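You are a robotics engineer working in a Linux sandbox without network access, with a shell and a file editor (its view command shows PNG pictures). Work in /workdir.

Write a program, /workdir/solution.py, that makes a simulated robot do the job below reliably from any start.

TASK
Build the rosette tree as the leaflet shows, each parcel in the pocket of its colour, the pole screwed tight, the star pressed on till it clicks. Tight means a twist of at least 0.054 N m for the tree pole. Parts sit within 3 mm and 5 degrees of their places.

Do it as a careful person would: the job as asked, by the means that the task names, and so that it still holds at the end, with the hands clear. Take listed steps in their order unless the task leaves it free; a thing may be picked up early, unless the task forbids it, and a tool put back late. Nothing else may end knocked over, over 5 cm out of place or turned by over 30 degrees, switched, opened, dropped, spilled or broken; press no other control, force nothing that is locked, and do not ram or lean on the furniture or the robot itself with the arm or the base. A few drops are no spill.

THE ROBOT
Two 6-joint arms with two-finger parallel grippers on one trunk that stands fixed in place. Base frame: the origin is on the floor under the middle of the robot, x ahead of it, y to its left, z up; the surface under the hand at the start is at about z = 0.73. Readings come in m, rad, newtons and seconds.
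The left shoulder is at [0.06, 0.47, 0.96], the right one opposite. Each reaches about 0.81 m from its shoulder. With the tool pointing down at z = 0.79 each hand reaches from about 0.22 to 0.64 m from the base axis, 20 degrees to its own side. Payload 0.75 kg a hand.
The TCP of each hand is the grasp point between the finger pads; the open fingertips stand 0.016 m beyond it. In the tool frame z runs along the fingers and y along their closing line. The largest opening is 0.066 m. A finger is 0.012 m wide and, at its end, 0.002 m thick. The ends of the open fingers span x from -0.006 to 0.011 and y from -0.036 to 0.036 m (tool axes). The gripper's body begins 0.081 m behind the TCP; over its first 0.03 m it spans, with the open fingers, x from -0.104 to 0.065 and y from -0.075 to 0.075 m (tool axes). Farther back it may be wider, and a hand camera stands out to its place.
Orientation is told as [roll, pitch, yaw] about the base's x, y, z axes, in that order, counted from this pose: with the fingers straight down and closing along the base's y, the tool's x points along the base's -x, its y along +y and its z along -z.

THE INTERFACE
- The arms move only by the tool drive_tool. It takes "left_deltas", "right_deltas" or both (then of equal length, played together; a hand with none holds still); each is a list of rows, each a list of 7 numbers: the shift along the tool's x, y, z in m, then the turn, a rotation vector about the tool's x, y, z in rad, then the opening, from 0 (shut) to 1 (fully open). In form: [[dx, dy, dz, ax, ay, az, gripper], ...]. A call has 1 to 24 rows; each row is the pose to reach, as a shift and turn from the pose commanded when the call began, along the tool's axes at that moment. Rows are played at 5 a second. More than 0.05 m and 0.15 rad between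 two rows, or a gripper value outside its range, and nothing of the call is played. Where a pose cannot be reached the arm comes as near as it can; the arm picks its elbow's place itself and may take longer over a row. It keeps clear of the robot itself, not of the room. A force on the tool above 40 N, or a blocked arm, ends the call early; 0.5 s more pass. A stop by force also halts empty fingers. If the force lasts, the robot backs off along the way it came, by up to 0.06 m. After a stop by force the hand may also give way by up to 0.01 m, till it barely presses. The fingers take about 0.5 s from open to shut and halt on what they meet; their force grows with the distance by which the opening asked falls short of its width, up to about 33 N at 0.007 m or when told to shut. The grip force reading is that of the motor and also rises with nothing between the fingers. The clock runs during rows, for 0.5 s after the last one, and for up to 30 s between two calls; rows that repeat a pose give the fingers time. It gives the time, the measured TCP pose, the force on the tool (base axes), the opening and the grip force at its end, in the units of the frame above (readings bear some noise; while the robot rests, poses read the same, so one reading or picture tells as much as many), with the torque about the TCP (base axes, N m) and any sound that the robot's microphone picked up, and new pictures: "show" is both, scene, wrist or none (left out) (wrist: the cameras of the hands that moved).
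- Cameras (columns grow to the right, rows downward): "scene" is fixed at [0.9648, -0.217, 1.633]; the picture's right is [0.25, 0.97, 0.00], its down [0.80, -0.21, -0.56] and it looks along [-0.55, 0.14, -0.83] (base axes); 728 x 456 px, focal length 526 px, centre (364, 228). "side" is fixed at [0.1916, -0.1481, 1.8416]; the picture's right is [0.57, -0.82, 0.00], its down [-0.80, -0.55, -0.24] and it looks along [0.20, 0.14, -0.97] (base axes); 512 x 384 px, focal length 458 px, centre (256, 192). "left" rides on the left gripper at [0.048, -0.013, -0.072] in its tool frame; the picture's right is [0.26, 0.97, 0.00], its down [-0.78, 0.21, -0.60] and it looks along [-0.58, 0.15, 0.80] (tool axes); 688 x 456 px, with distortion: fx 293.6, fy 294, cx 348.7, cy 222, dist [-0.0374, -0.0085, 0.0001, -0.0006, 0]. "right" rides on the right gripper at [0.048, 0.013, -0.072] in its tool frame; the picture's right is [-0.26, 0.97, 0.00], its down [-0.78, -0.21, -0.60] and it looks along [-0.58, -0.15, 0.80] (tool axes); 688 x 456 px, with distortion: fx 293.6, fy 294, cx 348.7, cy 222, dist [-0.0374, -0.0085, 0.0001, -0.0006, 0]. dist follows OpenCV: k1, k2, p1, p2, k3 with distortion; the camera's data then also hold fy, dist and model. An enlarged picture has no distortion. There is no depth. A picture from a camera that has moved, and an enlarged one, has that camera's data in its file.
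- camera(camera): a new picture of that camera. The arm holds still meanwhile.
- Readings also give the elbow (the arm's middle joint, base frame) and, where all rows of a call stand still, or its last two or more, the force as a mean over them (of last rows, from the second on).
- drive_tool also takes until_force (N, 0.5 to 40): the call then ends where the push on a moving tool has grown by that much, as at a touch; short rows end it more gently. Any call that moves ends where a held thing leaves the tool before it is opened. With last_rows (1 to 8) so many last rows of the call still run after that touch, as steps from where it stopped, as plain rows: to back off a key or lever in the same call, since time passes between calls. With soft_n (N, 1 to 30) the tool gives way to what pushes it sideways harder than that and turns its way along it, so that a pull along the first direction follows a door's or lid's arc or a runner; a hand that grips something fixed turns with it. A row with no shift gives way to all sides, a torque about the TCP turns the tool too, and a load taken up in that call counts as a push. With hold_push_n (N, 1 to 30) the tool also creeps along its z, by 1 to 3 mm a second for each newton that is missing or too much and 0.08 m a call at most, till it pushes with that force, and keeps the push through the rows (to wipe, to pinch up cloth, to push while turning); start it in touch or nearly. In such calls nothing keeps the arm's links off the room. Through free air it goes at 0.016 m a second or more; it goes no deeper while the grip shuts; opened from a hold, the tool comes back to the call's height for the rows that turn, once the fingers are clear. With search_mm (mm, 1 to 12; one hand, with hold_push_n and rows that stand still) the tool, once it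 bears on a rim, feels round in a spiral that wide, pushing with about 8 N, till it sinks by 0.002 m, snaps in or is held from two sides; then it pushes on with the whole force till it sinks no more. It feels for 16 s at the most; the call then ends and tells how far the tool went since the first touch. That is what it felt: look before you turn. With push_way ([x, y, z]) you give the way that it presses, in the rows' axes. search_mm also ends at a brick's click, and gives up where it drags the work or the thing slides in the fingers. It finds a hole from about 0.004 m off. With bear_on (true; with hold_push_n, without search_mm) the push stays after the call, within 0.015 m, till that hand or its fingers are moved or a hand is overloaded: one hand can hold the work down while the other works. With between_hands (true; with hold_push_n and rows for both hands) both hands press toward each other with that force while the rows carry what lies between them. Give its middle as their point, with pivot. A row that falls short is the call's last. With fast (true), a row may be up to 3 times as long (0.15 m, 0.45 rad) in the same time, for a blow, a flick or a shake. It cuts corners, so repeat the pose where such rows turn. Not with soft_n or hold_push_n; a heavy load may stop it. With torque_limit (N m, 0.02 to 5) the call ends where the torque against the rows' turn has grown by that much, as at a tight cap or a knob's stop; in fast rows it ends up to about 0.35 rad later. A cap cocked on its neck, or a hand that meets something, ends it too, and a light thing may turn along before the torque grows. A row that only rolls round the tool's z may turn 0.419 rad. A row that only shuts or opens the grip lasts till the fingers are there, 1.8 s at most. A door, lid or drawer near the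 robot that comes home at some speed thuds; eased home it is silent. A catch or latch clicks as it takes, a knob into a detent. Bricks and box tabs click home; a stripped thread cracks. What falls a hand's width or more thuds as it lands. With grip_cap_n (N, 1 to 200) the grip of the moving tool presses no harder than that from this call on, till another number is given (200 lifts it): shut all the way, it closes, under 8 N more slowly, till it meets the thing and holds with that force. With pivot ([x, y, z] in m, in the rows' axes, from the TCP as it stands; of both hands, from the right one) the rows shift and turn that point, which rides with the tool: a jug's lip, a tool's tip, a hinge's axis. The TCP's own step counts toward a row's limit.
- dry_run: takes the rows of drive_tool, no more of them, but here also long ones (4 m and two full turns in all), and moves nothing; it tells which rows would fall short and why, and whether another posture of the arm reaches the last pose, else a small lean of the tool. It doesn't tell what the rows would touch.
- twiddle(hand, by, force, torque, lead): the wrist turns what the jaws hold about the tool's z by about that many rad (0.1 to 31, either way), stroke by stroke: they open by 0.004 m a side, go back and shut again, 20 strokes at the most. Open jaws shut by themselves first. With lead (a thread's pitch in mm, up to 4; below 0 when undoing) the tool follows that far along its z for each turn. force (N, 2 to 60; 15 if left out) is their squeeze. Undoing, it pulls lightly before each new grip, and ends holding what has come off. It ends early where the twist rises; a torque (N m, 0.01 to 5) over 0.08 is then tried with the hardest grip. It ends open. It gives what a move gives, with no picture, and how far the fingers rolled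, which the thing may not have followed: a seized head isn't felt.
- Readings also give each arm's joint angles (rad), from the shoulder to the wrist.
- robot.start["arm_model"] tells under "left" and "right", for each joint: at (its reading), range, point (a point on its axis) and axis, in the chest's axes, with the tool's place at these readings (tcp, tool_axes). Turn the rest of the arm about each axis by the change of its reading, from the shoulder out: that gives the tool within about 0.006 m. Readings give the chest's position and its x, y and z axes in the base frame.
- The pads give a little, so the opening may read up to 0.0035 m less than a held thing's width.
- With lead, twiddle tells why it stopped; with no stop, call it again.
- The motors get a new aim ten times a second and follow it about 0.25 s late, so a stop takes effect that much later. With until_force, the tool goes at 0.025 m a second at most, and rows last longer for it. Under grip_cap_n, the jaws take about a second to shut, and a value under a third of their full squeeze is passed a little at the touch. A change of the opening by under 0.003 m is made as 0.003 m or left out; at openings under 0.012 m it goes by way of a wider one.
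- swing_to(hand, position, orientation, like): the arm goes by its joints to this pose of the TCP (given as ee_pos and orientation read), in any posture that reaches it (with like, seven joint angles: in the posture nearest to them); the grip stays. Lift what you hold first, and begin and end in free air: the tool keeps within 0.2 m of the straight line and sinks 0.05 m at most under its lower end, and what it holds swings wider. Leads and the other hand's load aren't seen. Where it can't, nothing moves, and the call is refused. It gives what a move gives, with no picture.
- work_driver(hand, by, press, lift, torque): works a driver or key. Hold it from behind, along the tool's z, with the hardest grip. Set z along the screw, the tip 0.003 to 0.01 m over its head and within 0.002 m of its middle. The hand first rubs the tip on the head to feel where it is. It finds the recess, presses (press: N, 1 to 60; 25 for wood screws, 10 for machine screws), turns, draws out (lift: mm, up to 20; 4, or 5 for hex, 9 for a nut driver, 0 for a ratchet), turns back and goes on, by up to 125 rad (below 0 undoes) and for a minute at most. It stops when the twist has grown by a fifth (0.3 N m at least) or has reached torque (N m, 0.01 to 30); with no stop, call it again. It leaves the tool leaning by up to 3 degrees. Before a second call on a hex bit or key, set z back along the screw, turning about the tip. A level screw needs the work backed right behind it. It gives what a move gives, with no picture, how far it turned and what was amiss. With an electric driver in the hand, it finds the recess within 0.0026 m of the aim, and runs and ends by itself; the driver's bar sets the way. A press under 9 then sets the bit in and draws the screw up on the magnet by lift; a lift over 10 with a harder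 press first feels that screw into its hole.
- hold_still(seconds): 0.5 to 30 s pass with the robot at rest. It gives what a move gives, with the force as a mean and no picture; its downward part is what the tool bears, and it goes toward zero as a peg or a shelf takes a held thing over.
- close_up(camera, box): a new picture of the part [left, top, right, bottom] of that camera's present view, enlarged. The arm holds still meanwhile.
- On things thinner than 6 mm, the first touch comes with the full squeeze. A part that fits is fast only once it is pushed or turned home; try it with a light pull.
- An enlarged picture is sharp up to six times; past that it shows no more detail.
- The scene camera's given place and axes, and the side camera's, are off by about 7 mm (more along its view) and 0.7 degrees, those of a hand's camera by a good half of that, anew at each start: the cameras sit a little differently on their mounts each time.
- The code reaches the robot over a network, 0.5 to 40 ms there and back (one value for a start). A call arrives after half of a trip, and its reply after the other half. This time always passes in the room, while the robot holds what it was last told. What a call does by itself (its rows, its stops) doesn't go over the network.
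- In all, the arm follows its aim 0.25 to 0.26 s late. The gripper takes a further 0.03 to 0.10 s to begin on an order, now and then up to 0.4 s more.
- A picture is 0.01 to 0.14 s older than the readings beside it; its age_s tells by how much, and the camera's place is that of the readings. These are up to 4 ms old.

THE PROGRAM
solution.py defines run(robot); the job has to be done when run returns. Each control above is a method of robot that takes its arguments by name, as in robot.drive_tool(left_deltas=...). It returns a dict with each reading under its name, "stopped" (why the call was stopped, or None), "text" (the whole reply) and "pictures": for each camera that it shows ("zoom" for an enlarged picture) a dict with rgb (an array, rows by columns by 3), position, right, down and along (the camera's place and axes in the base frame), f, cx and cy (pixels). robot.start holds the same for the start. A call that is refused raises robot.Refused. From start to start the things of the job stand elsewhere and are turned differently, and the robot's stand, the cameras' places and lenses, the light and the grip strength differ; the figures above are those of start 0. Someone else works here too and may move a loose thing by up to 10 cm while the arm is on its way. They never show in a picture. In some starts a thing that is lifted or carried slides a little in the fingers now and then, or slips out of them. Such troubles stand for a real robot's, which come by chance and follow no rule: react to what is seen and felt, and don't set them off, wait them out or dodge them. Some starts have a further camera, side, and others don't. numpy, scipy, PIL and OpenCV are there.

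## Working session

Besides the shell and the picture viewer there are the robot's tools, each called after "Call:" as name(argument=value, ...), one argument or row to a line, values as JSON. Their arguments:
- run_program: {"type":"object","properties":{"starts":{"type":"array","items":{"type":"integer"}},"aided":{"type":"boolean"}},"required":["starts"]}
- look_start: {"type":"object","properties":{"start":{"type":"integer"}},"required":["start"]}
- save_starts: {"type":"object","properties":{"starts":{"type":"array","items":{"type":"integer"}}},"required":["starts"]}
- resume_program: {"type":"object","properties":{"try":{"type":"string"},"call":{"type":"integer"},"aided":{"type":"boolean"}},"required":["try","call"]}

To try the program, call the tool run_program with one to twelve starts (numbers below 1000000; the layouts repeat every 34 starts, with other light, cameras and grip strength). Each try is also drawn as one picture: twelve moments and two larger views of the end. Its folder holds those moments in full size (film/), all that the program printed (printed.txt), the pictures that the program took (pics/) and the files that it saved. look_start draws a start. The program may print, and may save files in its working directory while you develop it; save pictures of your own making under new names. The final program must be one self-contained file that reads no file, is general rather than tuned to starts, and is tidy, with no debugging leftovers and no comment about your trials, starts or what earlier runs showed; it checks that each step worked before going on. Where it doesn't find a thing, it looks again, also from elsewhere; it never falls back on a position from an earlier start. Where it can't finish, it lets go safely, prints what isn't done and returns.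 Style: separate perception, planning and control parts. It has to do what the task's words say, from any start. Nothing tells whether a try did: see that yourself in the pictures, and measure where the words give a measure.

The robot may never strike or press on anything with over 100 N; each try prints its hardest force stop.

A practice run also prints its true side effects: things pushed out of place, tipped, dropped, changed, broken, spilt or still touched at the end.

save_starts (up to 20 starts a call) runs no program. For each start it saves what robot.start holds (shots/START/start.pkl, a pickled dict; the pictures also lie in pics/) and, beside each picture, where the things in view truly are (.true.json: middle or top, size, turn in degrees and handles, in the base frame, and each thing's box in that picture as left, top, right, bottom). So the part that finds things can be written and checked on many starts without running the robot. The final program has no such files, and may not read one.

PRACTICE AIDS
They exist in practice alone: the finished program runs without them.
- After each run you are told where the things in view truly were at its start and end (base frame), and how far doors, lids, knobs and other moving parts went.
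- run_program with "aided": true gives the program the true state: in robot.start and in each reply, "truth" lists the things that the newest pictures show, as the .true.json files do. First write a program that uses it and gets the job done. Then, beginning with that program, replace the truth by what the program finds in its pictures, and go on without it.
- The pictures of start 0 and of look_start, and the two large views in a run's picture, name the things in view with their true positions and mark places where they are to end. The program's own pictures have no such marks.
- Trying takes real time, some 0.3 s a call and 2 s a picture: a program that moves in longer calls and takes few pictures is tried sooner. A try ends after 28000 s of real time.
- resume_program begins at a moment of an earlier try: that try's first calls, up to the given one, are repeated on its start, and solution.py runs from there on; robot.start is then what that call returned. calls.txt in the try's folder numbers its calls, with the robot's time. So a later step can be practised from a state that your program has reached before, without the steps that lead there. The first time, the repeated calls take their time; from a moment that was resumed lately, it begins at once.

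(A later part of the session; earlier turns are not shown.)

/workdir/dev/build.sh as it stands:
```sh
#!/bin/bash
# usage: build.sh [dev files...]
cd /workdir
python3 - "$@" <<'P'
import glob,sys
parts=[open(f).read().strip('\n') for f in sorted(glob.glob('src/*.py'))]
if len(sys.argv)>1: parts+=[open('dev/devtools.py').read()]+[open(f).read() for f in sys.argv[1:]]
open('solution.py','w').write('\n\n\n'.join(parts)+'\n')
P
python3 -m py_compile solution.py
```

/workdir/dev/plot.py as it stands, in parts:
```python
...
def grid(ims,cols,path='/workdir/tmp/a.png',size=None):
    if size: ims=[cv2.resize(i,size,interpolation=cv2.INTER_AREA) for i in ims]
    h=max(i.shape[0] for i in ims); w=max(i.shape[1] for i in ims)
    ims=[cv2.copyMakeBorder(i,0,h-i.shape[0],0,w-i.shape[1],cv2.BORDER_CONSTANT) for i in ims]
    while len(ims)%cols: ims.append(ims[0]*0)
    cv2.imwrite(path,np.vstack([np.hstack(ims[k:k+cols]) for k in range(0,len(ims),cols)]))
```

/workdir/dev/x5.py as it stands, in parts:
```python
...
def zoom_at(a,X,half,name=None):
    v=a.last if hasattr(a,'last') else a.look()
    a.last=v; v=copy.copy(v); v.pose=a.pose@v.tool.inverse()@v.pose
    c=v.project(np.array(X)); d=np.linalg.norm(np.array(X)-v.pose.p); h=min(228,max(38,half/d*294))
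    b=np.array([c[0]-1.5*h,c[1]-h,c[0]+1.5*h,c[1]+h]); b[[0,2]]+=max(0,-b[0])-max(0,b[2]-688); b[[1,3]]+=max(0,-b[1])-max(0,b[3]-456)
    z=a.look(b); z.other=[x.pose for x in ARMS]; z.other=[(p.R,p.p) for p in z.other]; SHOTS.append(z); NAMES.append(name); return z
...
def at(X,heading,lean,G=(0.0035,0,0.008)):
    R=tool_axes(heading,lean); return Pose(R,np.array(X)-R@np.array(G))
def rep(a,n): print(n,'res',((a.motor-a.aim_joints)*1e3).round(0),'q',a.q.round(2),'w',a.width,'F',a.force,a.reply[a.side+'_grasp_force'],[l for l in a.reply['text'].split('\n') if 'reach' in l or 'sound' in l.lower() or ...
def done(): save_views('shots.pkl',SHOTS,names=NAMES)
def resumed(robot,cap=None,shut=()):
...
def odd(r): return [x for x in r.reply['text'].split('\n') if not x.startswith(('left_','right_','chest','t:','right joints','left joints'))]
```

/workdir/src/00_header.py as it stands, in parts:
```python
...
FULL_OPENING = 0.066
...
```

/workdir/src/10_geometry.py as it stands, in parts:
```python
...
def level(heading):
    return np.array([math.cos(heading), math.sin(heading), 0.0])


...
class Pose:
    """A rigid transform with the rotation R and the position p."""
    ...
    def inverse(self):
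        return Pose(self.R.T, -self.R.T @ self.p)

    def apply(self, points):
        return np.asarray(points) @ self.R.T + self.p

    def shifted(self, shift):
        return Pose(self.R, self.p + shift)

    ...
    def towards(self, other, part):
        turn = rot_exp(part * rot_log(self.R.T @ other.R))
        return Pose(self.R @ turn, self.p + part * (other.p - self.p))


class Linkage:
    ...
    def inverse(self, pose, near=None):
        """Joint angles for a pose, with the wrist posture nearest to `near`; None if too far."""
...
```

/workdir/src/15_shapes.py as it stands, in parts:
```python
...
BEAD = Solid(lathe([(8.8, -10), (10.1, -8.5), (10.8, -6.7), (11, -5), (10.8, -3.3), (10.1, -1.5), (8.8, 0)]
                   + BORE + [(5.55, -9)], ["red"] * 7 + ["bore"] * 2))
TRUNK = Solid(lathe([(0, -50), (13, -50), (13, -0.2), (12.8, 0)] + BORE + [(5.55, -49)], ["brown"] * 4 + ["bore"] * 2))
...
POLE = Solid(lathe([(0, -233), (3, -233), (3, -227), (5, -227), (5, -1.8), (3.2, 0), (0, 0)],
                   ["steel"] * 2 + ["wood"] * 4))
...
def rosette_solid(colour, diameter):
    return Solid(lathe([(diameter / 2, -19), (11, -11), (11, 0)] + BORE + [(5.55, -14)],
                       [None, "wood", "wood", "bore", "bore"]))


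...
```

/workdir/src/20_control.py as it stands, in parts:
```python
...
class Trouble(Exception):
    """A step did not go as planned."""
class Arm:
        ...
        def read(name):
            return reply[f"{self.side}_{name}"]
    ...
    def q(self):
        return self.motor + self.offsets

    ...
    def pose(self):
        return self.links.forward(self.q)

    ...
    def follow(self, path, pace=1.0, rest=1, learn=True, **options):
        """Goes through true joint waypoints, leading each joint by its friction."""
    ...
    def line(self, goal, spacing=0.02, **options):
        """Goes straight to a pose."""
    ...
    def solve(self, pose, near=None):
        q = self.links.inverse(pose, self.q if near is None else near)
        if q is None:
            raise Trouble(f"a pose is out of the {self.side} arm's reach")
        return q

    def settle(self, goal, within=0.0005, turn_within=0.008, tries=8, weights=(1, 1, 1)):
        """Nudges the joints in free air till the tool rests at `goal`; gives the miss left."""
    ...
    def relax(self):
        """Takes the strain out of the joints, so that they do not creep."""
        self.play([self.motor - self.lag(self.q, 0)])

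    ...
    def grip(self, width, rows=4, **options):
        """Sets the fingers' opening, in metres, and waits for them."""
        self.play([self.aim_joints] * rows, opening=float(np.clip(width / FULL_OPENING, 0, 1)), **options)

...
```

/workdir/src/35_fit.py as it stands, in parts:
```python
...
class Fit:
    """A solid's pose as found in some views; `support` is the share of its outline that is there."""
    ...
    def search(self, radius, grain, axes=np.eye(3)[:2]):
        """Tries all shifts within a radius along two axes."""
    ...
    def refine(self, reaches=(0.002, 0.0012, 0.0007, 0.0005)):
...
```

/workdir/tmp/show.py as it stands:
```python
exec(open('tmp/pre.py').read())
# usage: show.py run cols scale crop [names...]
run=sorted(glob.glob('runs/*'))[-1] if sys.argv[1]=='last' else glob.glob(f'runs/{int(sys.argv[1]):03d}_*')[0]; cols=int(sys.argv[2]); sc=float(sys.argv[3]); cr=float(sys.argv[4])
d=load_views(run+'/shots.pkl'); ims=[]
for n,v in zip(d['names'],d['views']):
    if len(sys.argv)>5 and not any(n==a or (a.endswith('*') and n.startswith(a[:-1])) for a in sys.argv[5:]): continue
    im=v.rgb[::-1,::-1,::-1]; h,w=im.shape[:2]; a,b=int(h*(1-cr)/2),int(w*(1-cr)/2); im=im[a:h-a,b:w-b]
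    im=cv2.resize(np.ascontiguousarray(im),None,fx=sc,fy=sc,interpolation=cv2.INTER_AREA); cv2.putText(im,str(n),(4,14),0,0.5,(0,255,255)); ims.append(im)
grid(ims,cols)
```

```bash
cd /workdir && cat > dev/e9.py <<'E'
LEAN=0.925
S_UP=[.01,.01,.004,.03,.03,.001]
def fit_at(a,solid,X,half,name,spread=S_UP,radius=0.006,R=None):
    z=zoom_at(a,X,half,name); f=Fit(solid,[z],Pose(R,X),spread)
    if radius: f.search(radius,0.001)
    f.refine(); print(name,(f.pose.p*1e3).round(1),np.degrees(f.pose.R[:2,2]).round(1),round(f.support,2)); return f
def go(a,pose,**kw): a.follow([a.solve(pose)],**kw)
def thread(a,name,solid,X,height,down,heading,h2,seat,H,TOP,guide=True):
    X=np.array(X); a.opening=0.038/FULL_OPENING
    go(a,at(X+[0,0,0.22]-0.04*level(heading),heading,LEAN)); a.line(at(X+[0,0,0.05]-0.01*level(heading),heading,LEAN),rest=2); a.relax()
    f=fit_at(a,solid,X,0.03,name+'_pre',spread=[.01,.01,.001,.03,.03,.001]); X=f.pose.p
    g=at(X-[0,0,down],heading,LEAN); a.line(g.shifted([0,0,0.02])); a.line(g,pace=0.5); print('settle',round(a.settle(g,0.0008,tries=4)*1e3,1),a.q.round(2))
    zoom_at(a,X,0.03,name+'_at')
    a.grip(0,rows=6,grip_cap_n=14); rep(a,'grip')
    held=a.pose.inverse()@Pose(None,X)
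    a.line(g.shifted([0,0,0.06]),rest=2); a.relax()
    P=a.pose@held
    f=fit_at(a,solid,P.p,0.03,name+'_held',spread=[.003,.003,.003,.1,.1,.001],radius=0,R=P.R); print('moved in hand',((f.pose.p-P.p)*1e3).round(1)); 
    over=at(np.r_[TOP[:2],TOP[2]+height+0.012-down],h2,LEAN)
    a.line(Pose(g.R,np.r_[g.p[:2],over.p[2]+0.02])); a.line(over.shifted([0,0,0.02])); a.line(over,pace=0.5); print('settle',round(a.settle(over,0.0007,tries=5)*1e3,1),a.q.round(2),a.force)
    zoom_at(a,TOP+[0,0,0.012],0.05,name+'_over')
    o=l if a is r else r
    zoom_at(o,TOP+[0,0,0.012],0.05,name+'_over_o')
    a.line(over.shifted([0,0,-0.035]),pace=0.25); print('in',((a.pose.p-over.p)*1e3).round(1),a.force)
    zoom_at(o,TOP,0.05,name+'_in_o')
    if guide:
        end=at(np.r_[H[:2],seat+height+0.012-down],h2,LEAN)
        for k in (1,2,3):
            w=a.pose.towards(end,1/(4-k)); w=Pose(end.R,np.r_[end.p[:2],w.p[2]]); a.line(w,pace=0.5); print('down',((a.pose.p-w.p)*1e3).round(1),a.force,a.q.round(2))
        zoom_at(o,H+[0,0,0.1],0.14,name+'_down_o')
    a.grip(0.036,rows=4); print(odd(a))
    a.line(a.pose.shifted(-0.05*level(h2)+[0,0,0.02])); a.line(a.pose.shifted(-0.03*level(h2)+[0,0,1.0-a.pose.p[2]]))
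    zoom_at(o,H+[0,0,0.1],0.14,name+'_end_o')
def run(robot):
    global l,r
    robot,l,r=resumed(robot)
    H=np.array([0.4716,-0.0655,0.7598]); TOP=H+[0,0,0.227]
    r.grip(0.03); r.line(r.pose.shifted(-0.08*r.pose.R[:,2])); go(r,at([0.40,-0.20,0.95],1.05,1.2)); r.relax()
    f=fit_at(r,POLE,TOP,0.02,'top'); TOP[2]=f.pose.p[2]
    go(l,at([0.40,0.15,1.0],-0.5,LEAN))
    try:
        thread(l,'trunk',TRUNK,[0.5675,-0.002,0.788],0.05,0.008,-1.1,-1.2,H[2],H,TOP)
        thread(l,'giant',rosette_solid('green',136),[0.532,0.196,0.762],0.016,0.0015,-0.9,-1.2,H[2]+0.05,H,TOP)
        thread(l,'bead',BEAD,[0.367,0.09,0.749],0.01,-0.0005,-1.2,-1.2,H[2]+0.066,H,TOP)
        thread(l,'med',rosette_solid('green',93),[0.442,0.085,0.760],0.016,0.0015,-1.2,-1.2,H[2]+0.076,H,TOP,guide=False)
    except Trouble as e: print(e)
    done()
E
dev/build.sh dev/x5.py dev/e9.py
```

```text
(no output)
```

Call:
resume_program(
  try="013_start5",
  call=165,
)

```text
start 5: the program ran to its end; ended at 348 s after 66 calls; force stops 1, the hardest at 40 N; side effects: tr rosette broken; tr rosette is still touched; picture: runs/018_start5/film.png
truly, at the start (base frame, m): red toy parcel middle [0.36, -0.136, 0.751], turned 157.0 degrees; blue toy parcel middle [0.276, 0.049, 0.751], turned -32.0 degrees; red toy parcel middle [0.569, -0.052, 0.751], turned -116.0 degrees; blue toy parcel middle [0.545, -0.234, 0.751], turned 135.0 degrees; tree trunk middle [0.567, 0.004, 0.764], turned -104.0 degrees; giant green rosette middle [0.532, 0.202, 0.751], turned -90.0 degrees; red spacer bead middle [0.443, 0.367, 0.735], turned 123.0 degrees; huge cream rosette middle [0.571, -0.416, 0.749], turned -99.0 degrees; red spacer bead middle [0.367, 0.095, 0.744], turned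 81.0 degrees; large green rosette middle [0.442, -0.217, 0.75], turned -90.0 degrees; red spacer bead middle [0.251, 0.173, 0.744], turned -5.0 degrees; medium cream rosette middle [0.442, 0.09, 0.75], turned -90.0 degrees; red spacer bead middle [0.256, -0.035, 0.744], turned -129.0 degrees; small green rosette middle [0.395, -0.4, 0.75], turned 68.0 degrees; red spacer bead middle [0.302, -0.008, 0.744], turned -50.0 degrees; little cream rosette middle [0.328, 0.219, 0.749], turned 49.0 degrees
truly, at the end (base frame, m): red toy parcel middle [0.36, -0.136, 0.751], turned 157.0 degrees; blue toy parcel middle [0.276, 0.049, 0.751], turned -33.0 degrees; red toy parcel middle [0.569, -0.052, 0.751], turned -116.0 degrees; blue toy parcel middle [0.545, -0.234, 0.751], turned 135.0 degrees; tree trunk middle [0.473, -0.06, 0.787], turned -111.0 degrees; giant green rosette middle [0.477, -0.067, 0.993], turned -97.0 degrees; red spacer bead middle [0.443, 0.367, 0.735], turned 123.0 degrees; huge cream rosette middle [0.571, -0.417, 0.749], turned -100.0 degrees; red spacer bead middle [0.367, 0.095, 0.744], turned 81.0 degrees; large green rosette middle [0.442, -0.217, 0.75], turned -90.0 degrees; red spacer bead middle [0.251, 0.173, 0.744], turned -5.0 degrees; medium cream rosette middle [0.442, 0.09, 0.75], turned -90.0 degrees; red spacer bead middle [0.256, -0.035, 0.744], turned -129.0 degrees; small green rosette middle [0.395, -0.4, 0.75], turned 68.0 degrees; red spacer bead middle [0.302, -0.008, 0.744], turned -50.0 degrees; little cream rosette middle [0.328, 0.219, 0.749], turned 49.0 degrees
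top [472.1 -64.6 989.7] [ 0.4 -0.1] 0.99
trunk_pre [568.3  -4.  787.6] [0.2 0. ] 0.63
settle 0.5 [-0.65  1.03  1.09 -1.18  0.38  1.44]
grip res [-1. 54.  2.  5. -6. -5.] q [-0.65  1.03  1.09 -1.18  0.38  1.44] w 0.0251 F [ 8.5 -6.2 -4.7] 13.5 []
trunk_held [568.7  -3.  847.2] [ 2.3 -0.4] 0.9
moved in hand [1.3 0.9 0.9]
settle 0.4 [-0.83  0.61  0.96 -0.45  0.73  0.58] [ 11.1 -10.6  -1. ]
in [  0.2   0.2 -34.4] [ 1.9 -1.9  6. ]
down [ 0.6 -0.8 -0.2] [ 1.4 -1.8  5.4] [-0.83  0.67  1.18 -0.66  0.49  0.84]
down [-0.4 -0.4  2.2] [-1.3  0.8  4.8] [-0.83  0.76  1.26 -0.92  0.38  1.12]
down [ 0.1 -0.4  2. ] [-6.4  7.6  5.8] [-0.83  0.88  1.27 -1.25  0.31  1.47]
[]
giant_pre [536.  195.8 762.3] [-0.3  0.2] 0.65
settle 0.3 [-0.37  0.73  1.86 -2.17  0.51  2.57]
grip res [ 2.  6.  8.  6. -2.  1.] q [-0.37  0.73  1.86 -2.16  0.51  2.57] w 0.0172 F [-3.5  1.9  5.6] 11.5 []
giant_held [535.9 198.3 820.9] [ 0.1 -1.7] 0.69
moved in hand [ 0.5 -0.1  0.5]
settle 1.4 [-0.83  0.61  1.06 -0.5   0.64  0.64] [ 16.4 -17.7   2.3]
in [  1.7  -2.2 -15.8] [ 7.3 -6.4 15.7]
down [ 2.  -5.8 49.8] [-0.9  0.1 22.3] [-0.83  0.62  1.16 -0.69  0.48  0.84]
down [ 3.9 -7.8 79. ] [-0.8  0.8 39. ] [-0.83  0.62  1.19 -0.78  0.42  0.94]
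the left arm was stopped: stopped in row 8 (left hand): the force on the tool passed its limit at 40 N (the readings are from after the stop); the commanded pose is now the measured one
```

```bash
cd /workdir && python3 tmp/show.py last 4 0.55 1.0
```

```text
(no output)
```

View /workdir/tmp/a.png

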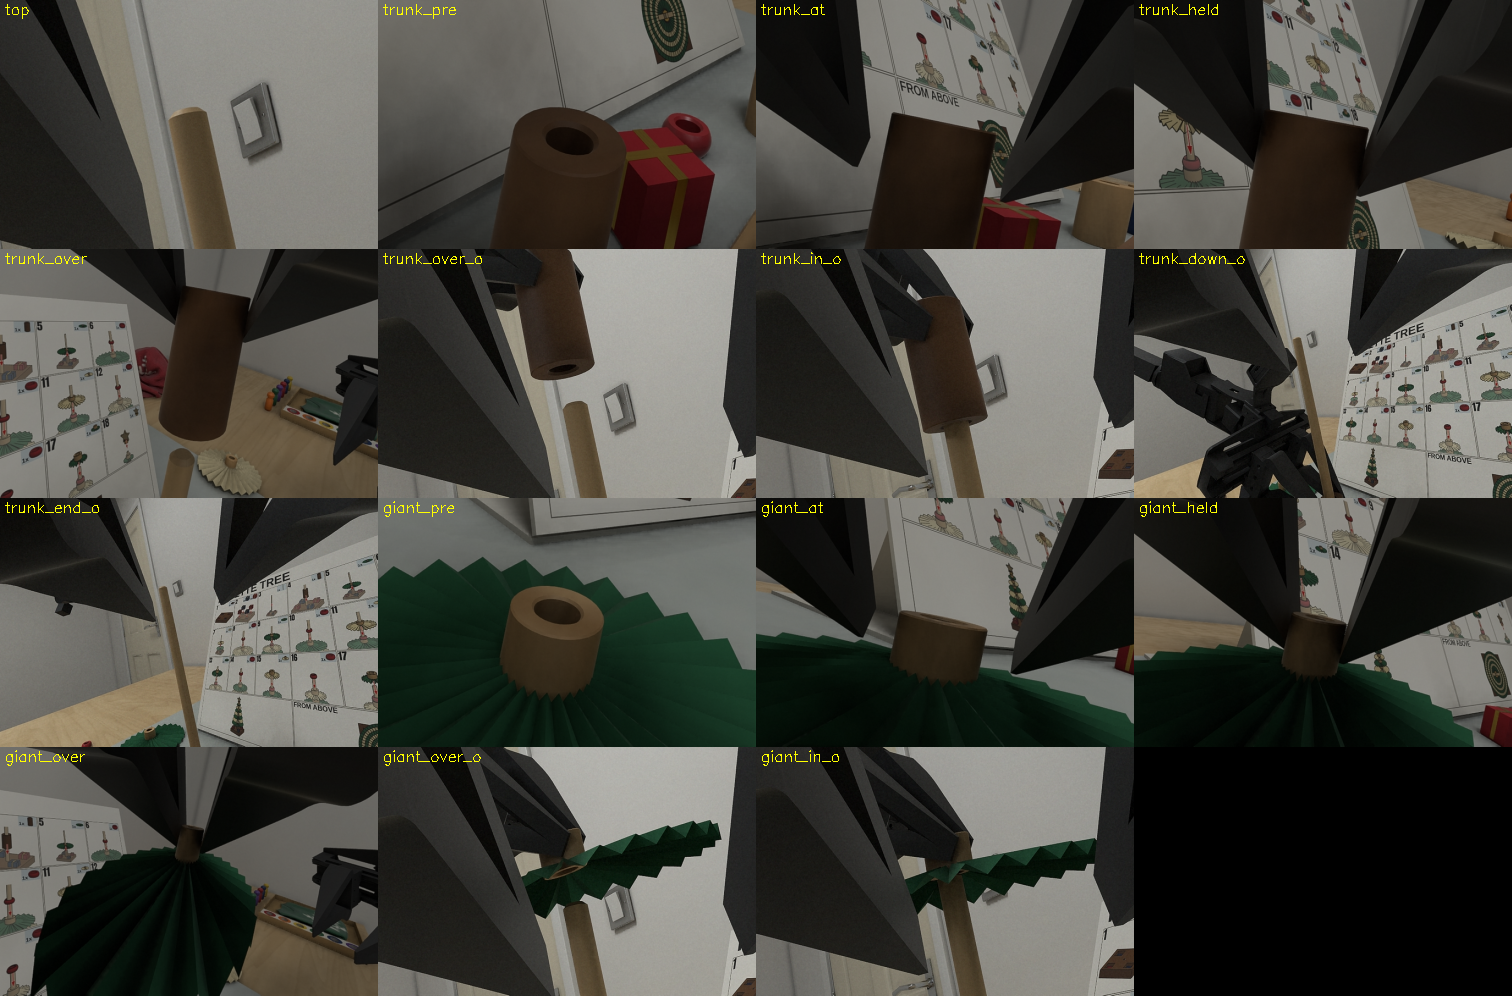

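```bash
cd /workdir && python3 tmp/show.py last 2 2.0 0.5 giant_held giant_over_o giant_in_o giant_at; grep -n "grip\|sound\|crack" runs/018_start5/calls.log | tail -20 | cut -c1-250; ls runs/018_start5 runs/018_start5/film
```

```text
19:#19 drive_tool {'left_deltas': 6, 'grip_cap_n': 14} | t: 290.5 ; left joints allow a turn about the tool's z of: [1.571, -4.538]
48:#48 drive_tool {'left_deltas': 6, 'grip_cap_n': 14} | t: 324.2 ; left joints allow a turn about the tool's z of: [0.349, -5.585]
runs/018_start5:
calls.log
calls.txt
film
film.png
pics
printed.txt
shots.pkl
solution.py

runs/018_start5/film:
00_265s.png
01_265s.png
02_281s.png
03_281s.png
04_296s.png
05_296s.png
06_314s.png
07_314s.png
08_330s.png
09_330s.png
10_348s.png
11_348s.png
```

View /workdir/tmp/a.png

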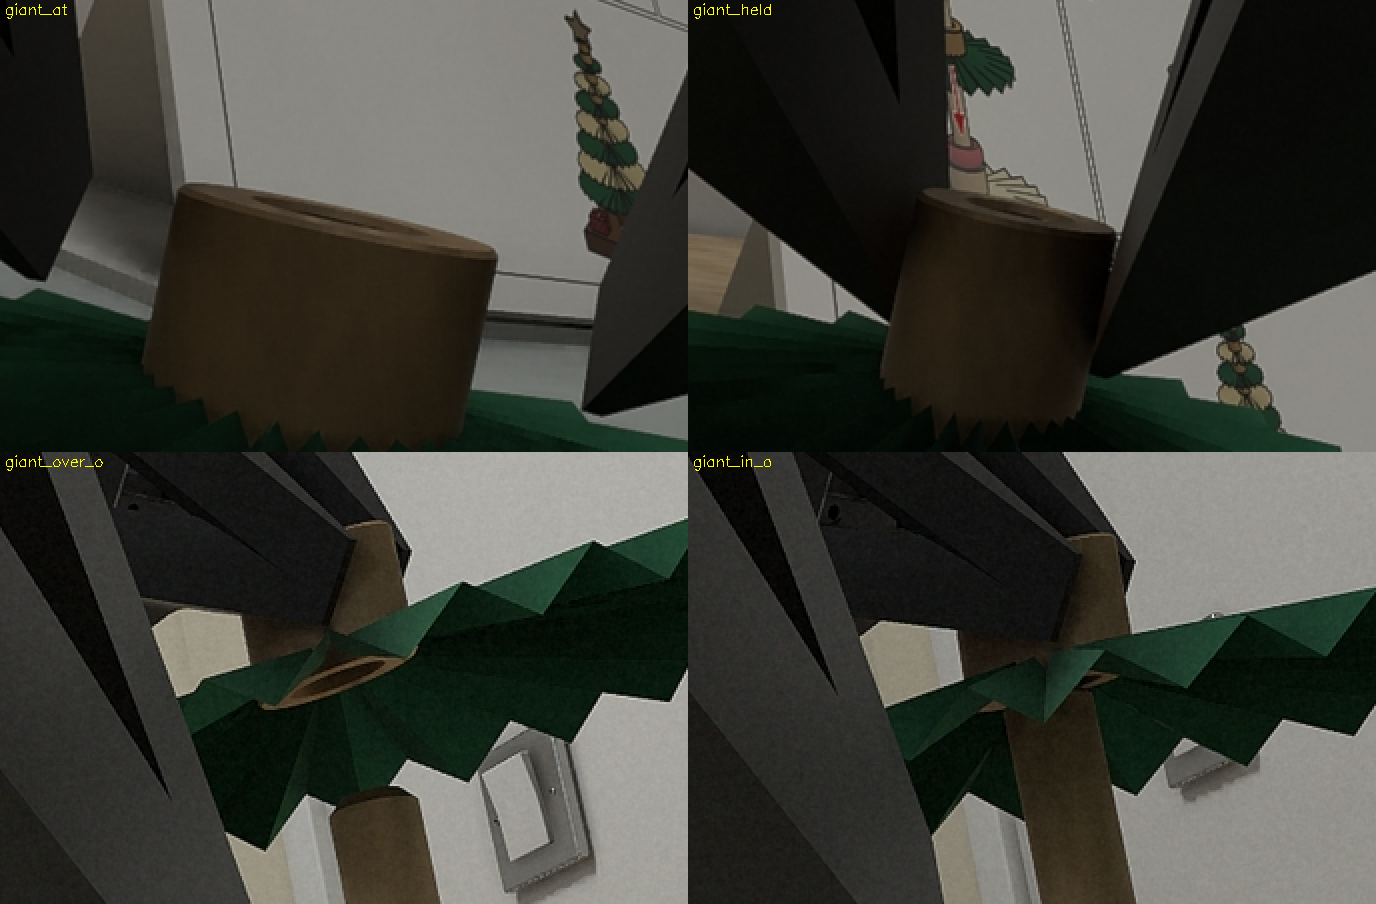

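```bash
cd /workdir && sed -n '205,216p' runs/018_start5/calls.txt; sed -n '44,50p' runs/018_start5/calls.log | cut -c1-100; cat > dev/e10.py <<'E'
def run(robot):
    robot,l,r=resumed(robot)
    X=l.pose.apply([0.0035,0,0.008])
    for cap in(1,1.5,2,3,4,6):
        l.grip(0.030,rows=4); out=[]
        for k in range(4):
            l.grip(0,rows=4,grip_cap_n=cap); out.append((l.width,l.reply['left_grasp_force']))
        print('cap',cap,out); zoom_at(l,X-[0,0,0.004],0.014,f'cap{cap}')
    for w in(0.023,0.022,0.021,0.020,0.019,0.018):
        l.grip(0.030,rows=4,grip_cap_n=200); out=[]
        for k in range(2):
            l.grip(w,rows=4); out.append((l.width,l.reply['left_grasp_force']))
        print('w',w,out); zoom_at(l,X-[0,0,0.004],0.014,f'w{w}')
    l.grip(0.03); zoom_at(l,X-[0,0,0.004],0.014,f'open')
    l.grip(0,rows=8,grip_cap_n=14); print(l.width); l.grip(0.04); zoom_at(l,X-[0,0,0.004],0.014,f'open2')
    l.line(l.pose.shifted([0,0,0.05]))
    done()
E
dev/build.sh dev/x5.py dev/e10.py
```

```text
205 313.8 s close_up
206 316.0 s drive_tool
207 318.7 s drive_tool
208 319.4 s drive_tool
209 319.5 s close_up
210 320.7 s drive_tool
211 321.6 s drive_tool
212 321.6 s close_up
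213 324.2 s drive_tool
214 326.6 s drive_tool
215 327.4 s drive_tool
216 327.4 s close_up
#44 close_up {'camera': 'left', 'box': [254, 0, 476, 147]} | 2.92 times; it has an f, cx and cy of i
#45 drive_tool {'left_deltas': 3} | t: 320.7 ; left joints allow a turn about the tool's z of: [0.52
#46 drive_tool {'left_deltas': 2} | t: 321.6 ; left joints allow a turn about the tool's z of: [0.34
#47 close_up {'camera': 'left', 'box': [199, 109, 485, 299]} | 2.35 times; it has an f, cx and cy of
#48 drive_tool {'left_deltas': 6, 'grip_cap_n': 14} | t: 324.2 ; left joints allow a turn about the 
#49 drive_tool {'left_deltas': 6} | t: 326.6 ; left joints allow a turn about the tool's z of: [0.69
#50 drive_tool {'left_deltas': 1} | t: 327.4 ; left joints allow a turn about the tool's z of: [0.69
```

Call:
resume_program(
  try="018_start5",
  call=212,
)

```text
start 5: the program crashed; ended at 383 s after 49 calls; force stops 0; side effects: tr rosette is still touched; picture: runs/019_start5/film.png
truly, at the start (base frame, m): red toy parcel middle [0.36, -0.136, 0.751], turned 157.0 degrees; blue toy parcel middle [0.276, 0.049, 0.751], turned -32.0 degrees; red toy parcel middle [0.569, -0.052, 0.751], turned -116.0 degrees; blue toy parcel middle [0.545, -0.234, 0.751], turned 135.0 degrees; tree trunk middle [0.567, 0.004, 0.764], turned -104.0 degrees; giant green rosette middle [0.532, 0.202, 0.751], turned -90.0 degrees; red spacer bead middle [0.443, 0.367, 0.735], turned 123.0 degrees; huge cream rosette middle [0.571, -0.416, 0.749], turned -99.0 degrees; red spacer bead middle [0.367, 0.095, 0.744], turned 81.0 degrees; large green rosette middle [0.442, -0.217, 0.75], turned -90.0 degrees; red spacer bead middle [0.251, 0.173, 0.744], turned -5.0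 degrees; medium cream rosette middle [0.442, 0.09, 0.75], turned -90.0 degrees; red spacer bead middle [0.256, -0.035, 0.744], turned -129.0 degrees; small green rosette middle [0.395, -0.4, 0.75], turned 68.0 degrees; red spacer bead middle [0.302, -0.008, 0.744], turned -50.0 degrees; little cream rosette middle [0.328, 0.219, 0.749], turned 49.0 degrees
truly, at the end (base frame, m): red toy parcel middle [0.36, -0.136, 0.751], turned 157.0 degrees; blue toy parcel middle [0.276, 0.049, 0.751], turned -33.0 degrees; red toy parcel middle [0.569, -0.052, 0.751], turned -116.0 degrees; blue toy parcel middle [0.545, -0.234, 0.751], turned 135.0 degrees; tree trunk middle [0.473, -0.059, 0.786], turned -111.0 degrees; giant green rosette middle [0.533, 0.203, 0.751], turned -89.0 degrees; red spacer bead middle [0.443, 0.367, 0.735], turned 123.0 degrees; huge cream rosette middle [0.571, -0.417, 0.749], turned -100.0 degrees; red spacer bead middle [0.367, 0.095, 0.744], turned 81.0 degrees; large green rosette middle [0.442, -0.217, 0.75], turned -90.0 degrees; red spacer bead middle [0.251, 0.173, 0.744], turned -5.0 degrees; medium cream rosette middle [0.442, 0.09, 0.75], turned -90.0 degrees; red spacer bead middle [0.256, -0.035, 0.744], turned -129.0 degrees; small green rosette middle [0.395, -0.4, 0.75], turned 68.0 degrees; red spacer bead middle [0.302, -0.008, 0.744], turned -50.0 degrees; little cream rosette middle [0.328, 0.219, 0.749], turned 49.0 degrees
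cap 1 [(0.0208, 1.0), (0.0205, 0.3), (0.0205, 0.6), (0.0205, 0.5)]
cap 1.5 [(0.0211, 1.7), (0.0208, 0.9), (0.0201, 1.5), (0.0198, 0.9)]
cap 2 [(0.0208, 2.0), (0.0205, 1.6), (0.0198, 1.3), (0.0195, 1.5)]
cap 3 [(0.0205, 3.3), (0.0191, 2.4), (0.0188, 2.0), (0.0188, 1.2)]
cap 4 [(0.0208, 2.4), (0.0198, 2.8), (0.0191, 2.6), (0.0191, 1.8)]
cap 6 [(0.0198, 4.6), (0.0188, 4.2), (0.0182, 4.6), (0.0175, 4.1)]
w 0.023 [(0.0234, 0.1), (0.0234, 0.1)]
w 0.022 [(0.0224, 0.0), (0.0224, 0.1)]
Traceback (most recent call last):
  File "solution.py", line 811, in run
    l.grip(w,rows=4); out.append((l.width,l.reply['left_grasp_force']))
    ~~~~~~^^^^^^^^^^
  File "solution.py", line 452, in grip
    self.play([self.aim_joints] * rows, opening=float(np.clip(width / FULL_OPENING, 0, 1)), **options)
    ~~~~~~~~~^^^^^^^^^^^^^^^^^^^^^^^^^^^^^^^^^^^^^^^^^^^^^^^^^^^^^^^^^^^^^^^^^^^^^^^^^^^^^^^^^^^^^^^^^
  File "solution.py", line 381, in play
    raise Trouble(f"the {self.side} arm was stopped: {self.reply['stopped']}")
<run_path>.Trouble: the left arm was stopped: stopped in row 4 (left hand): the held thing left the tool; the commanded pose is now the measured one
```

```bash
cd /workdir && ls runs/019_start5/pics | head -30; tail -8 runs/019_start5/calls.log | cut -c1-250; python3 - <<'E'
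exec(open('tmp/pre.py').read())
fs=sorted(glob.glob('runs/019_start5/pics/*zoom*.png'))
ims=[cv2.resize((255*(cv2.imread(f)[::-1,::-1]/255.)**0.6).astype(np.uint8),None,fx=0.55,fy=0.55,interpolation=cv2.INTER_AREA) for f in fs[-8:]]
grid(ims,4)
E
```

```text
252_zoom.json
252_zoom.png
261_left.json
261_left.png
262_zoom.json
262_zoom.png
268_zoom.json
268_zoom.png
274_zoom.json
274_zoom.png
281_zoom.json
281_zoom.png
287_zoom.json
287_zoom.png
294_zoom.json
294_zoom.png
298_zoom.json
298_zoom.png
302_zoom.json
302_zoom.png
#42 drive_tool {'left_deltas': 4} | t: 376.1 ; left joints allow a turn about the tool's z of: [0.349, -5.585]
#43 close_up {'camera': 'left', 'box': [276, 137, 408, 225]} | 5.11 times; it has an f, cx and cy of its own
#44 drive_tool {'left_deltas': 4, 'grip_cap_n': 200} | t: 377.6 ; left joints allow a turn about the tool's z of: [0.349, -5.585]
#45 drive_tool {'left_deltas': 4} | t: 379.2 ; left joints allow a turn about the tool's z of: [0.349, -5.585]
#46 drive_tool {'left_deltas': 4} | t: 380.5 ; left joints allow a turn about the tool's z of: [0.349, -5.585]
#47 close_up {'camera': 'left', 'box': [276, 137, 408, 225]} | 5.11 times; it has an f, cx and cy of its own
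#48 drive_tool {'left_deltas': 4, 'grip_cap_n': 200} | t: 382.1 ; left joints allow a turn about the tool's z of: [0.349, -5.585]
#49 drive_tool {'left_deltas': 4} | t: 383.2 ; left joints allow a turn about the tool's z of: [0.349, -5.585] ; stopped in row 4 (left hand): the held thing left the tool; the commanded pose is now the measured one
```

View /workdir/tmp/a.png

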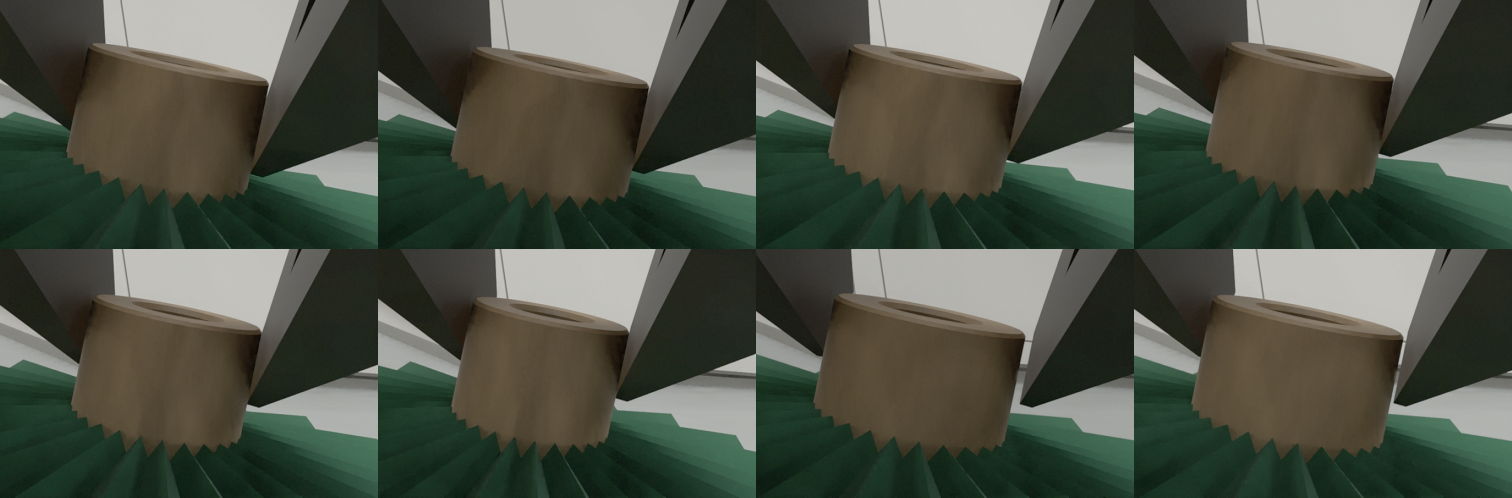

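```bash
cd /workdir && cat > dev/e9.py <<'E'
LEAN=0.925
S_UP=[.01,.01,.004,.03,.03,.001]
def fit_at(a,solid,X,half,name,spread=S_UP,radius=0.006,R=None):
    z=zoom_at(a,X,half,name); f=Fit(solid,[z],Pose(R,X),spread)
    if radius: f.search(radius,0.001)
    f.refine(); print(name,(f.pose.p*1e3).round(1),np.degrees(f.pose.R[:2,2]).round(1),round(f.support,2)); return f
def go(a,pose,**kw): a.follow([a.solve(pose)],**kw)
def thread(a,name,solid,X,height,down,heading,h2,seat,H,TOP,cap,guide=True,there=False):
    X=np.array(X); o=l if a is r else r
    g=at(X-[0,0,down],heading,LEAN)
    if not there:
        a.opening=0.038/FULL_OPENING
        go(a,at(X+[0,0,0.22]-0.04*level(heading),heading,LEAN)); a.line(at(X+[0,0,0.05]-0.01*level(heading),heading,LEAN),rest=2); a.relax()
        f=fit_at(a,solid,X,0.03,name+'_pre',spread=[.01,.01,.001,.03,.03,.001]); X=f.pose.p
        g=at(X-[0,0,down],heading,LEAN); a.line(g.shifted([0,0,0.02])); a.line(g,pace=0.5); print('settle',round(a.settle(g,0.0008,tries=4)*1e3,1),a.q.round(2))
    a.grip(0.028,rows=3)
    a.grip(0,rows=6,grip_cap_n=cap); print('grip',a.width,a.reply[a.side+'_grasp_force'])
    held=a.pose.inverse()@Pose(None,X)
    a.line(g.shifted([0,0,0.06]),rest=2); a.relax(); print('w',a.width)
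    P=a.pose@held
    f=fit_at(a,solid,P.p,0.03,name+'_held',spread=[.003,.003,.003,.1,.1,.001],radius=0,R=P.R); print('moved in hand',((f.pose.p-P.p)*1e3).round(1)); 
    over=at(np.r_[TOP[:2],TOP[2]+height+0.006-down],h2,LEAN)
    a.line(Pose(g.R,np.r_[g.p[:2],over.p[2]+0.02])); a.line(over.shifted([0,0,0.02])); a.line(over,pace=0.5); print('settle',round(a.settle(over,0.0007,tries=5)*1e3,1),a.q.round(2),a.force,a.width)
    zoom_at(a,TOP+[0,0,0.012],0.03,name+'_over')
    for dz in (0.005,0.012,0.019,0.028,0.04):
        w=over.shifted([0,0,-dz]); a.line(w,pace=0.15,learn=False); e=a.pose.p-w.p; print(' in',dz,(e*1e3).round(1),a.force,a.width)
        if e[2]>0.005: raise Trouble('jam')
    zoom_at(a,TOP,0.03,name+'_in')
    if guide:
        end=at(np.r_[H[:2],seat+height+0.012-down],h2,LEAN)
        for k in (1,2,3,4):
            w=a.pose.towards(end,1/(5-k)); w=Pose(end.R,np.r_[end.p[:2],w.p[2]]); a.line(w,pace=0.5); e=a.pose.p-w.p; print(' down',(e*1e3).round(1),a.force,a.width)
            if e[2]>0.006: raise Trouble('jam')
        zoom_at(a,a.pose.p,0.05,name+'_down')
    a.grip(0.036,rows=4); print(odd(a))
    a.line(a.pose.shifted(-0.05*level(h2)+[0,0,0.02])); a.relax(); zoom_at(a,np.r_[H[:2],seat+height],0.04,name+'_end')
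    a.line(a.pose.shifted(-0.03*level(h2)+[0,0,1.0-a.pose.p[2]]))
def run(robot):
    global l,r
    robot,l,r=resumed(robot)
    H=np.array([0.4716,-0.0655,0.7598]); TOP=np.array([0.4721,-0.0646,0.9897])
    try:
        thread(l,'giant',rosette_solid('green',136),[0.536,0.1958,0.7623],0.016,0.0015,-0.9,-1.2,H[2]+0.05,H,TOP,1,there=True)
        thread(l,'bead',BEAD,[0.367,0.09,0.749],0.01,-0.0005,-1.2,-1.2,H[2]+0.066,H,TOP,8)
        thread(l,'med',rosette_solid('green',93),[0.442,0.085,0.760],0.016,0.0015,-1.2,-1.2,H[2]+0.076,H,TOP,1,guide=False)
    except Trouble as e: print(e); zoom_at(l,l.pose.p,0.04,'trouble')
    done()
E
dev/build.sh dev/x5.py dev/e9.py
```

```text
(no output)
```

Call:
resume_program(
  try="018_start5",
  call=212,
)

```text
start 5: the program ran to its end; ended at 381 s after 50 calls; force stops 0; side effects: tr bead is still touched; picture: runs/020_start5/film.png
truly, at the start (base frame, m): red toy parcel middle [0.36, -0.136, 0.751], turned 157.0 degrees; blue toy parcel middle [0.276, 0.049, 0.751], turned -32.0 degrees; red toy parcel middle [0.569, -0.052, 0.751], turned -116.0 degrees; blue toy parcel middle [0.545, -0.234, 0.751], turned 135.0 degrees; tree trunk middle [0.567, 0.004, 0.764], turned -104.0 degrees; giant green rosette middle [0.532, 0.202, 0.751], turned -90.0 degrees; red spacer bead middle [0.443, 0.367, 0.735], turned 123.0 degrees; huge cream rosette middle [0.571, -0.416, 0.749], turned -99.0 degrees; red spacer bead middle [0.367, 0.095, 0.744], turned 81.0 degrees; large green rosette middle [0.442, -0.217, 0.75], turned -90.0 degrees; red spacer bead middle [0.251, 0.173, 0.744], turned -5.0 degrees; medium cream rosette middle [0.442, 0.09, 0.75], turned -90.0 degrees; red spacer bead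 middle [0.256, -0.035, 0.744], turned -129.0 degrees; small green rosette middle [0.395, -0.4, 0.75], turned 68.0 degrees; red spacer bead middle [0.302, -0.008, 0.744], turned -50.0 degrees; little cream rosette middle [0.328, 0.219, 0.749], turned 49.0 degrees
truly, at the end (base frame, m): red toy parcel middle [0.36, -0.136, 0.751], turned 157.0 degrees; blue toy parcel middle [0.276, 0.049, 0.751], turned -33.0 degrees; red toy parcel middle [0.569, -0.052, 0.751], turned -116.0 degrees; blue toy parcel middle [0.545, -0.234, 0.751], turned 135.0 degrees; tree trunk middle [0.473, -0.059, 0.786], turned -111.0 degrees; giant green rosette middle [0.472, -0.059, 0.814], turned -102.0 degrees; red spacer bead middle [0.443, 0.367, 0.735], turned 123.0 degrees; huge cream rosette middle [0.571, -0.417, 0.749], turned -100.0 degrees; red spacer bead middle [0.472, -0.058, 0.992], turned 90.0 degrees; large green rosette middle [0.442, -0.217, 0.75], turned -90.0 degrees; red spacer bead middle [0.251, 0.173, 0.744], turned -5.0 degrees; medium cream rosette middle [0.442, 0.09, 0.75], turned -90.0 degrees; red spacer bead middle [0.256, -0.035, 0.744], turned -129.0 degrees; small green rosette middle [0.395, -0.4, 0.75], turned 68.0 degrees; red spacer bead middle [0.302, -0.008, 0.744], turned -50.0 degrees; little cream rosette middle [0.328, 0.219, 0.749], turned 49.0 degrees
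grip 0.0205 1.1
w 0.0205
giant_held [533.9 198.4 821.1] [-0.3  0.3] 0.65
moved in hand [-0.5  1.8  0.6]
settle 0.2 [-0.83  0.62  1.06 -0.51  0.64  0.66] [-1.6  1.7  3.5] 0.0201
 in 0.005 [-0.7 -0.3  0.4] [ 2.8 -1.4  4.5] 0.0198
 in 0.012 [-0.4  0.4  1.6] [ 1.9 -1.7  6.2] 0.0198
 in 0.019 [-0.6 -0.1  2.4] [ 1.4 -2.4  5.8] 0.0198
 in 0.028 [-0.4 -0.5  1.8] [ 1.1 -3.2  5.9] 0.0198
 in 0.04 [-0.7 -0.2  0.9] [ 2.8 -3.2  5.1] 0.0201
 down [ 0.4 -0.3  0.7] [ 0.9 -0.3  4.5] 0.0215
 down [ 0.6 -0.3  1.3] [ 2.1 -1.2  5.3] 0.0215
 down [ 0.5 -0.3  2.2] [ 2.4 -1.1  5.3] 0.0215
 down [-0.3  0.4  0.7] [-0.6 -0.7  5.2] 0.0215
[]
bead_pre [369.   91.1 748.4] [0.1 0.3] 0.92
settle 0.7 [-0.74  0.67  2.12 -2.48  0.62  2.87]
grip 0.0205 7.5
w 0.0201
bead_held [368.9  95.  806.2] [-0.5 -0.9] 0.8
moved in hand [ 1.3  2.  -0. ]
settle 0.5 [-0.83  0.62  1.07 -0.52  0.63  0.66] [ 3.1 -1.1 -0.6] 0.0201
 in 0.005 [-0.6 -0.2 -1.4] [ 2.2 -1.5  5. ] 0.0201
 in 0.012 [-0.3 -0.9  3.3] [ 1.9 -3.   8.4] 0.0201
 in 0.019 [ 0.3 -1.   7.2] [ 3.9 -3.5  9.7] 0.0201
jam
```

```bash
cd /workdir && sed -i 's|im=v.rgb\[::-1,::-1,::-1\];|im=(255*(v.rgb[::-1,::-1,::-1]/255.)**0.65).astype(np.uint8);|' tmp/show.py && python3 tmp/show.py last 3 0.72 1.0
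```

```text
(no output)
```

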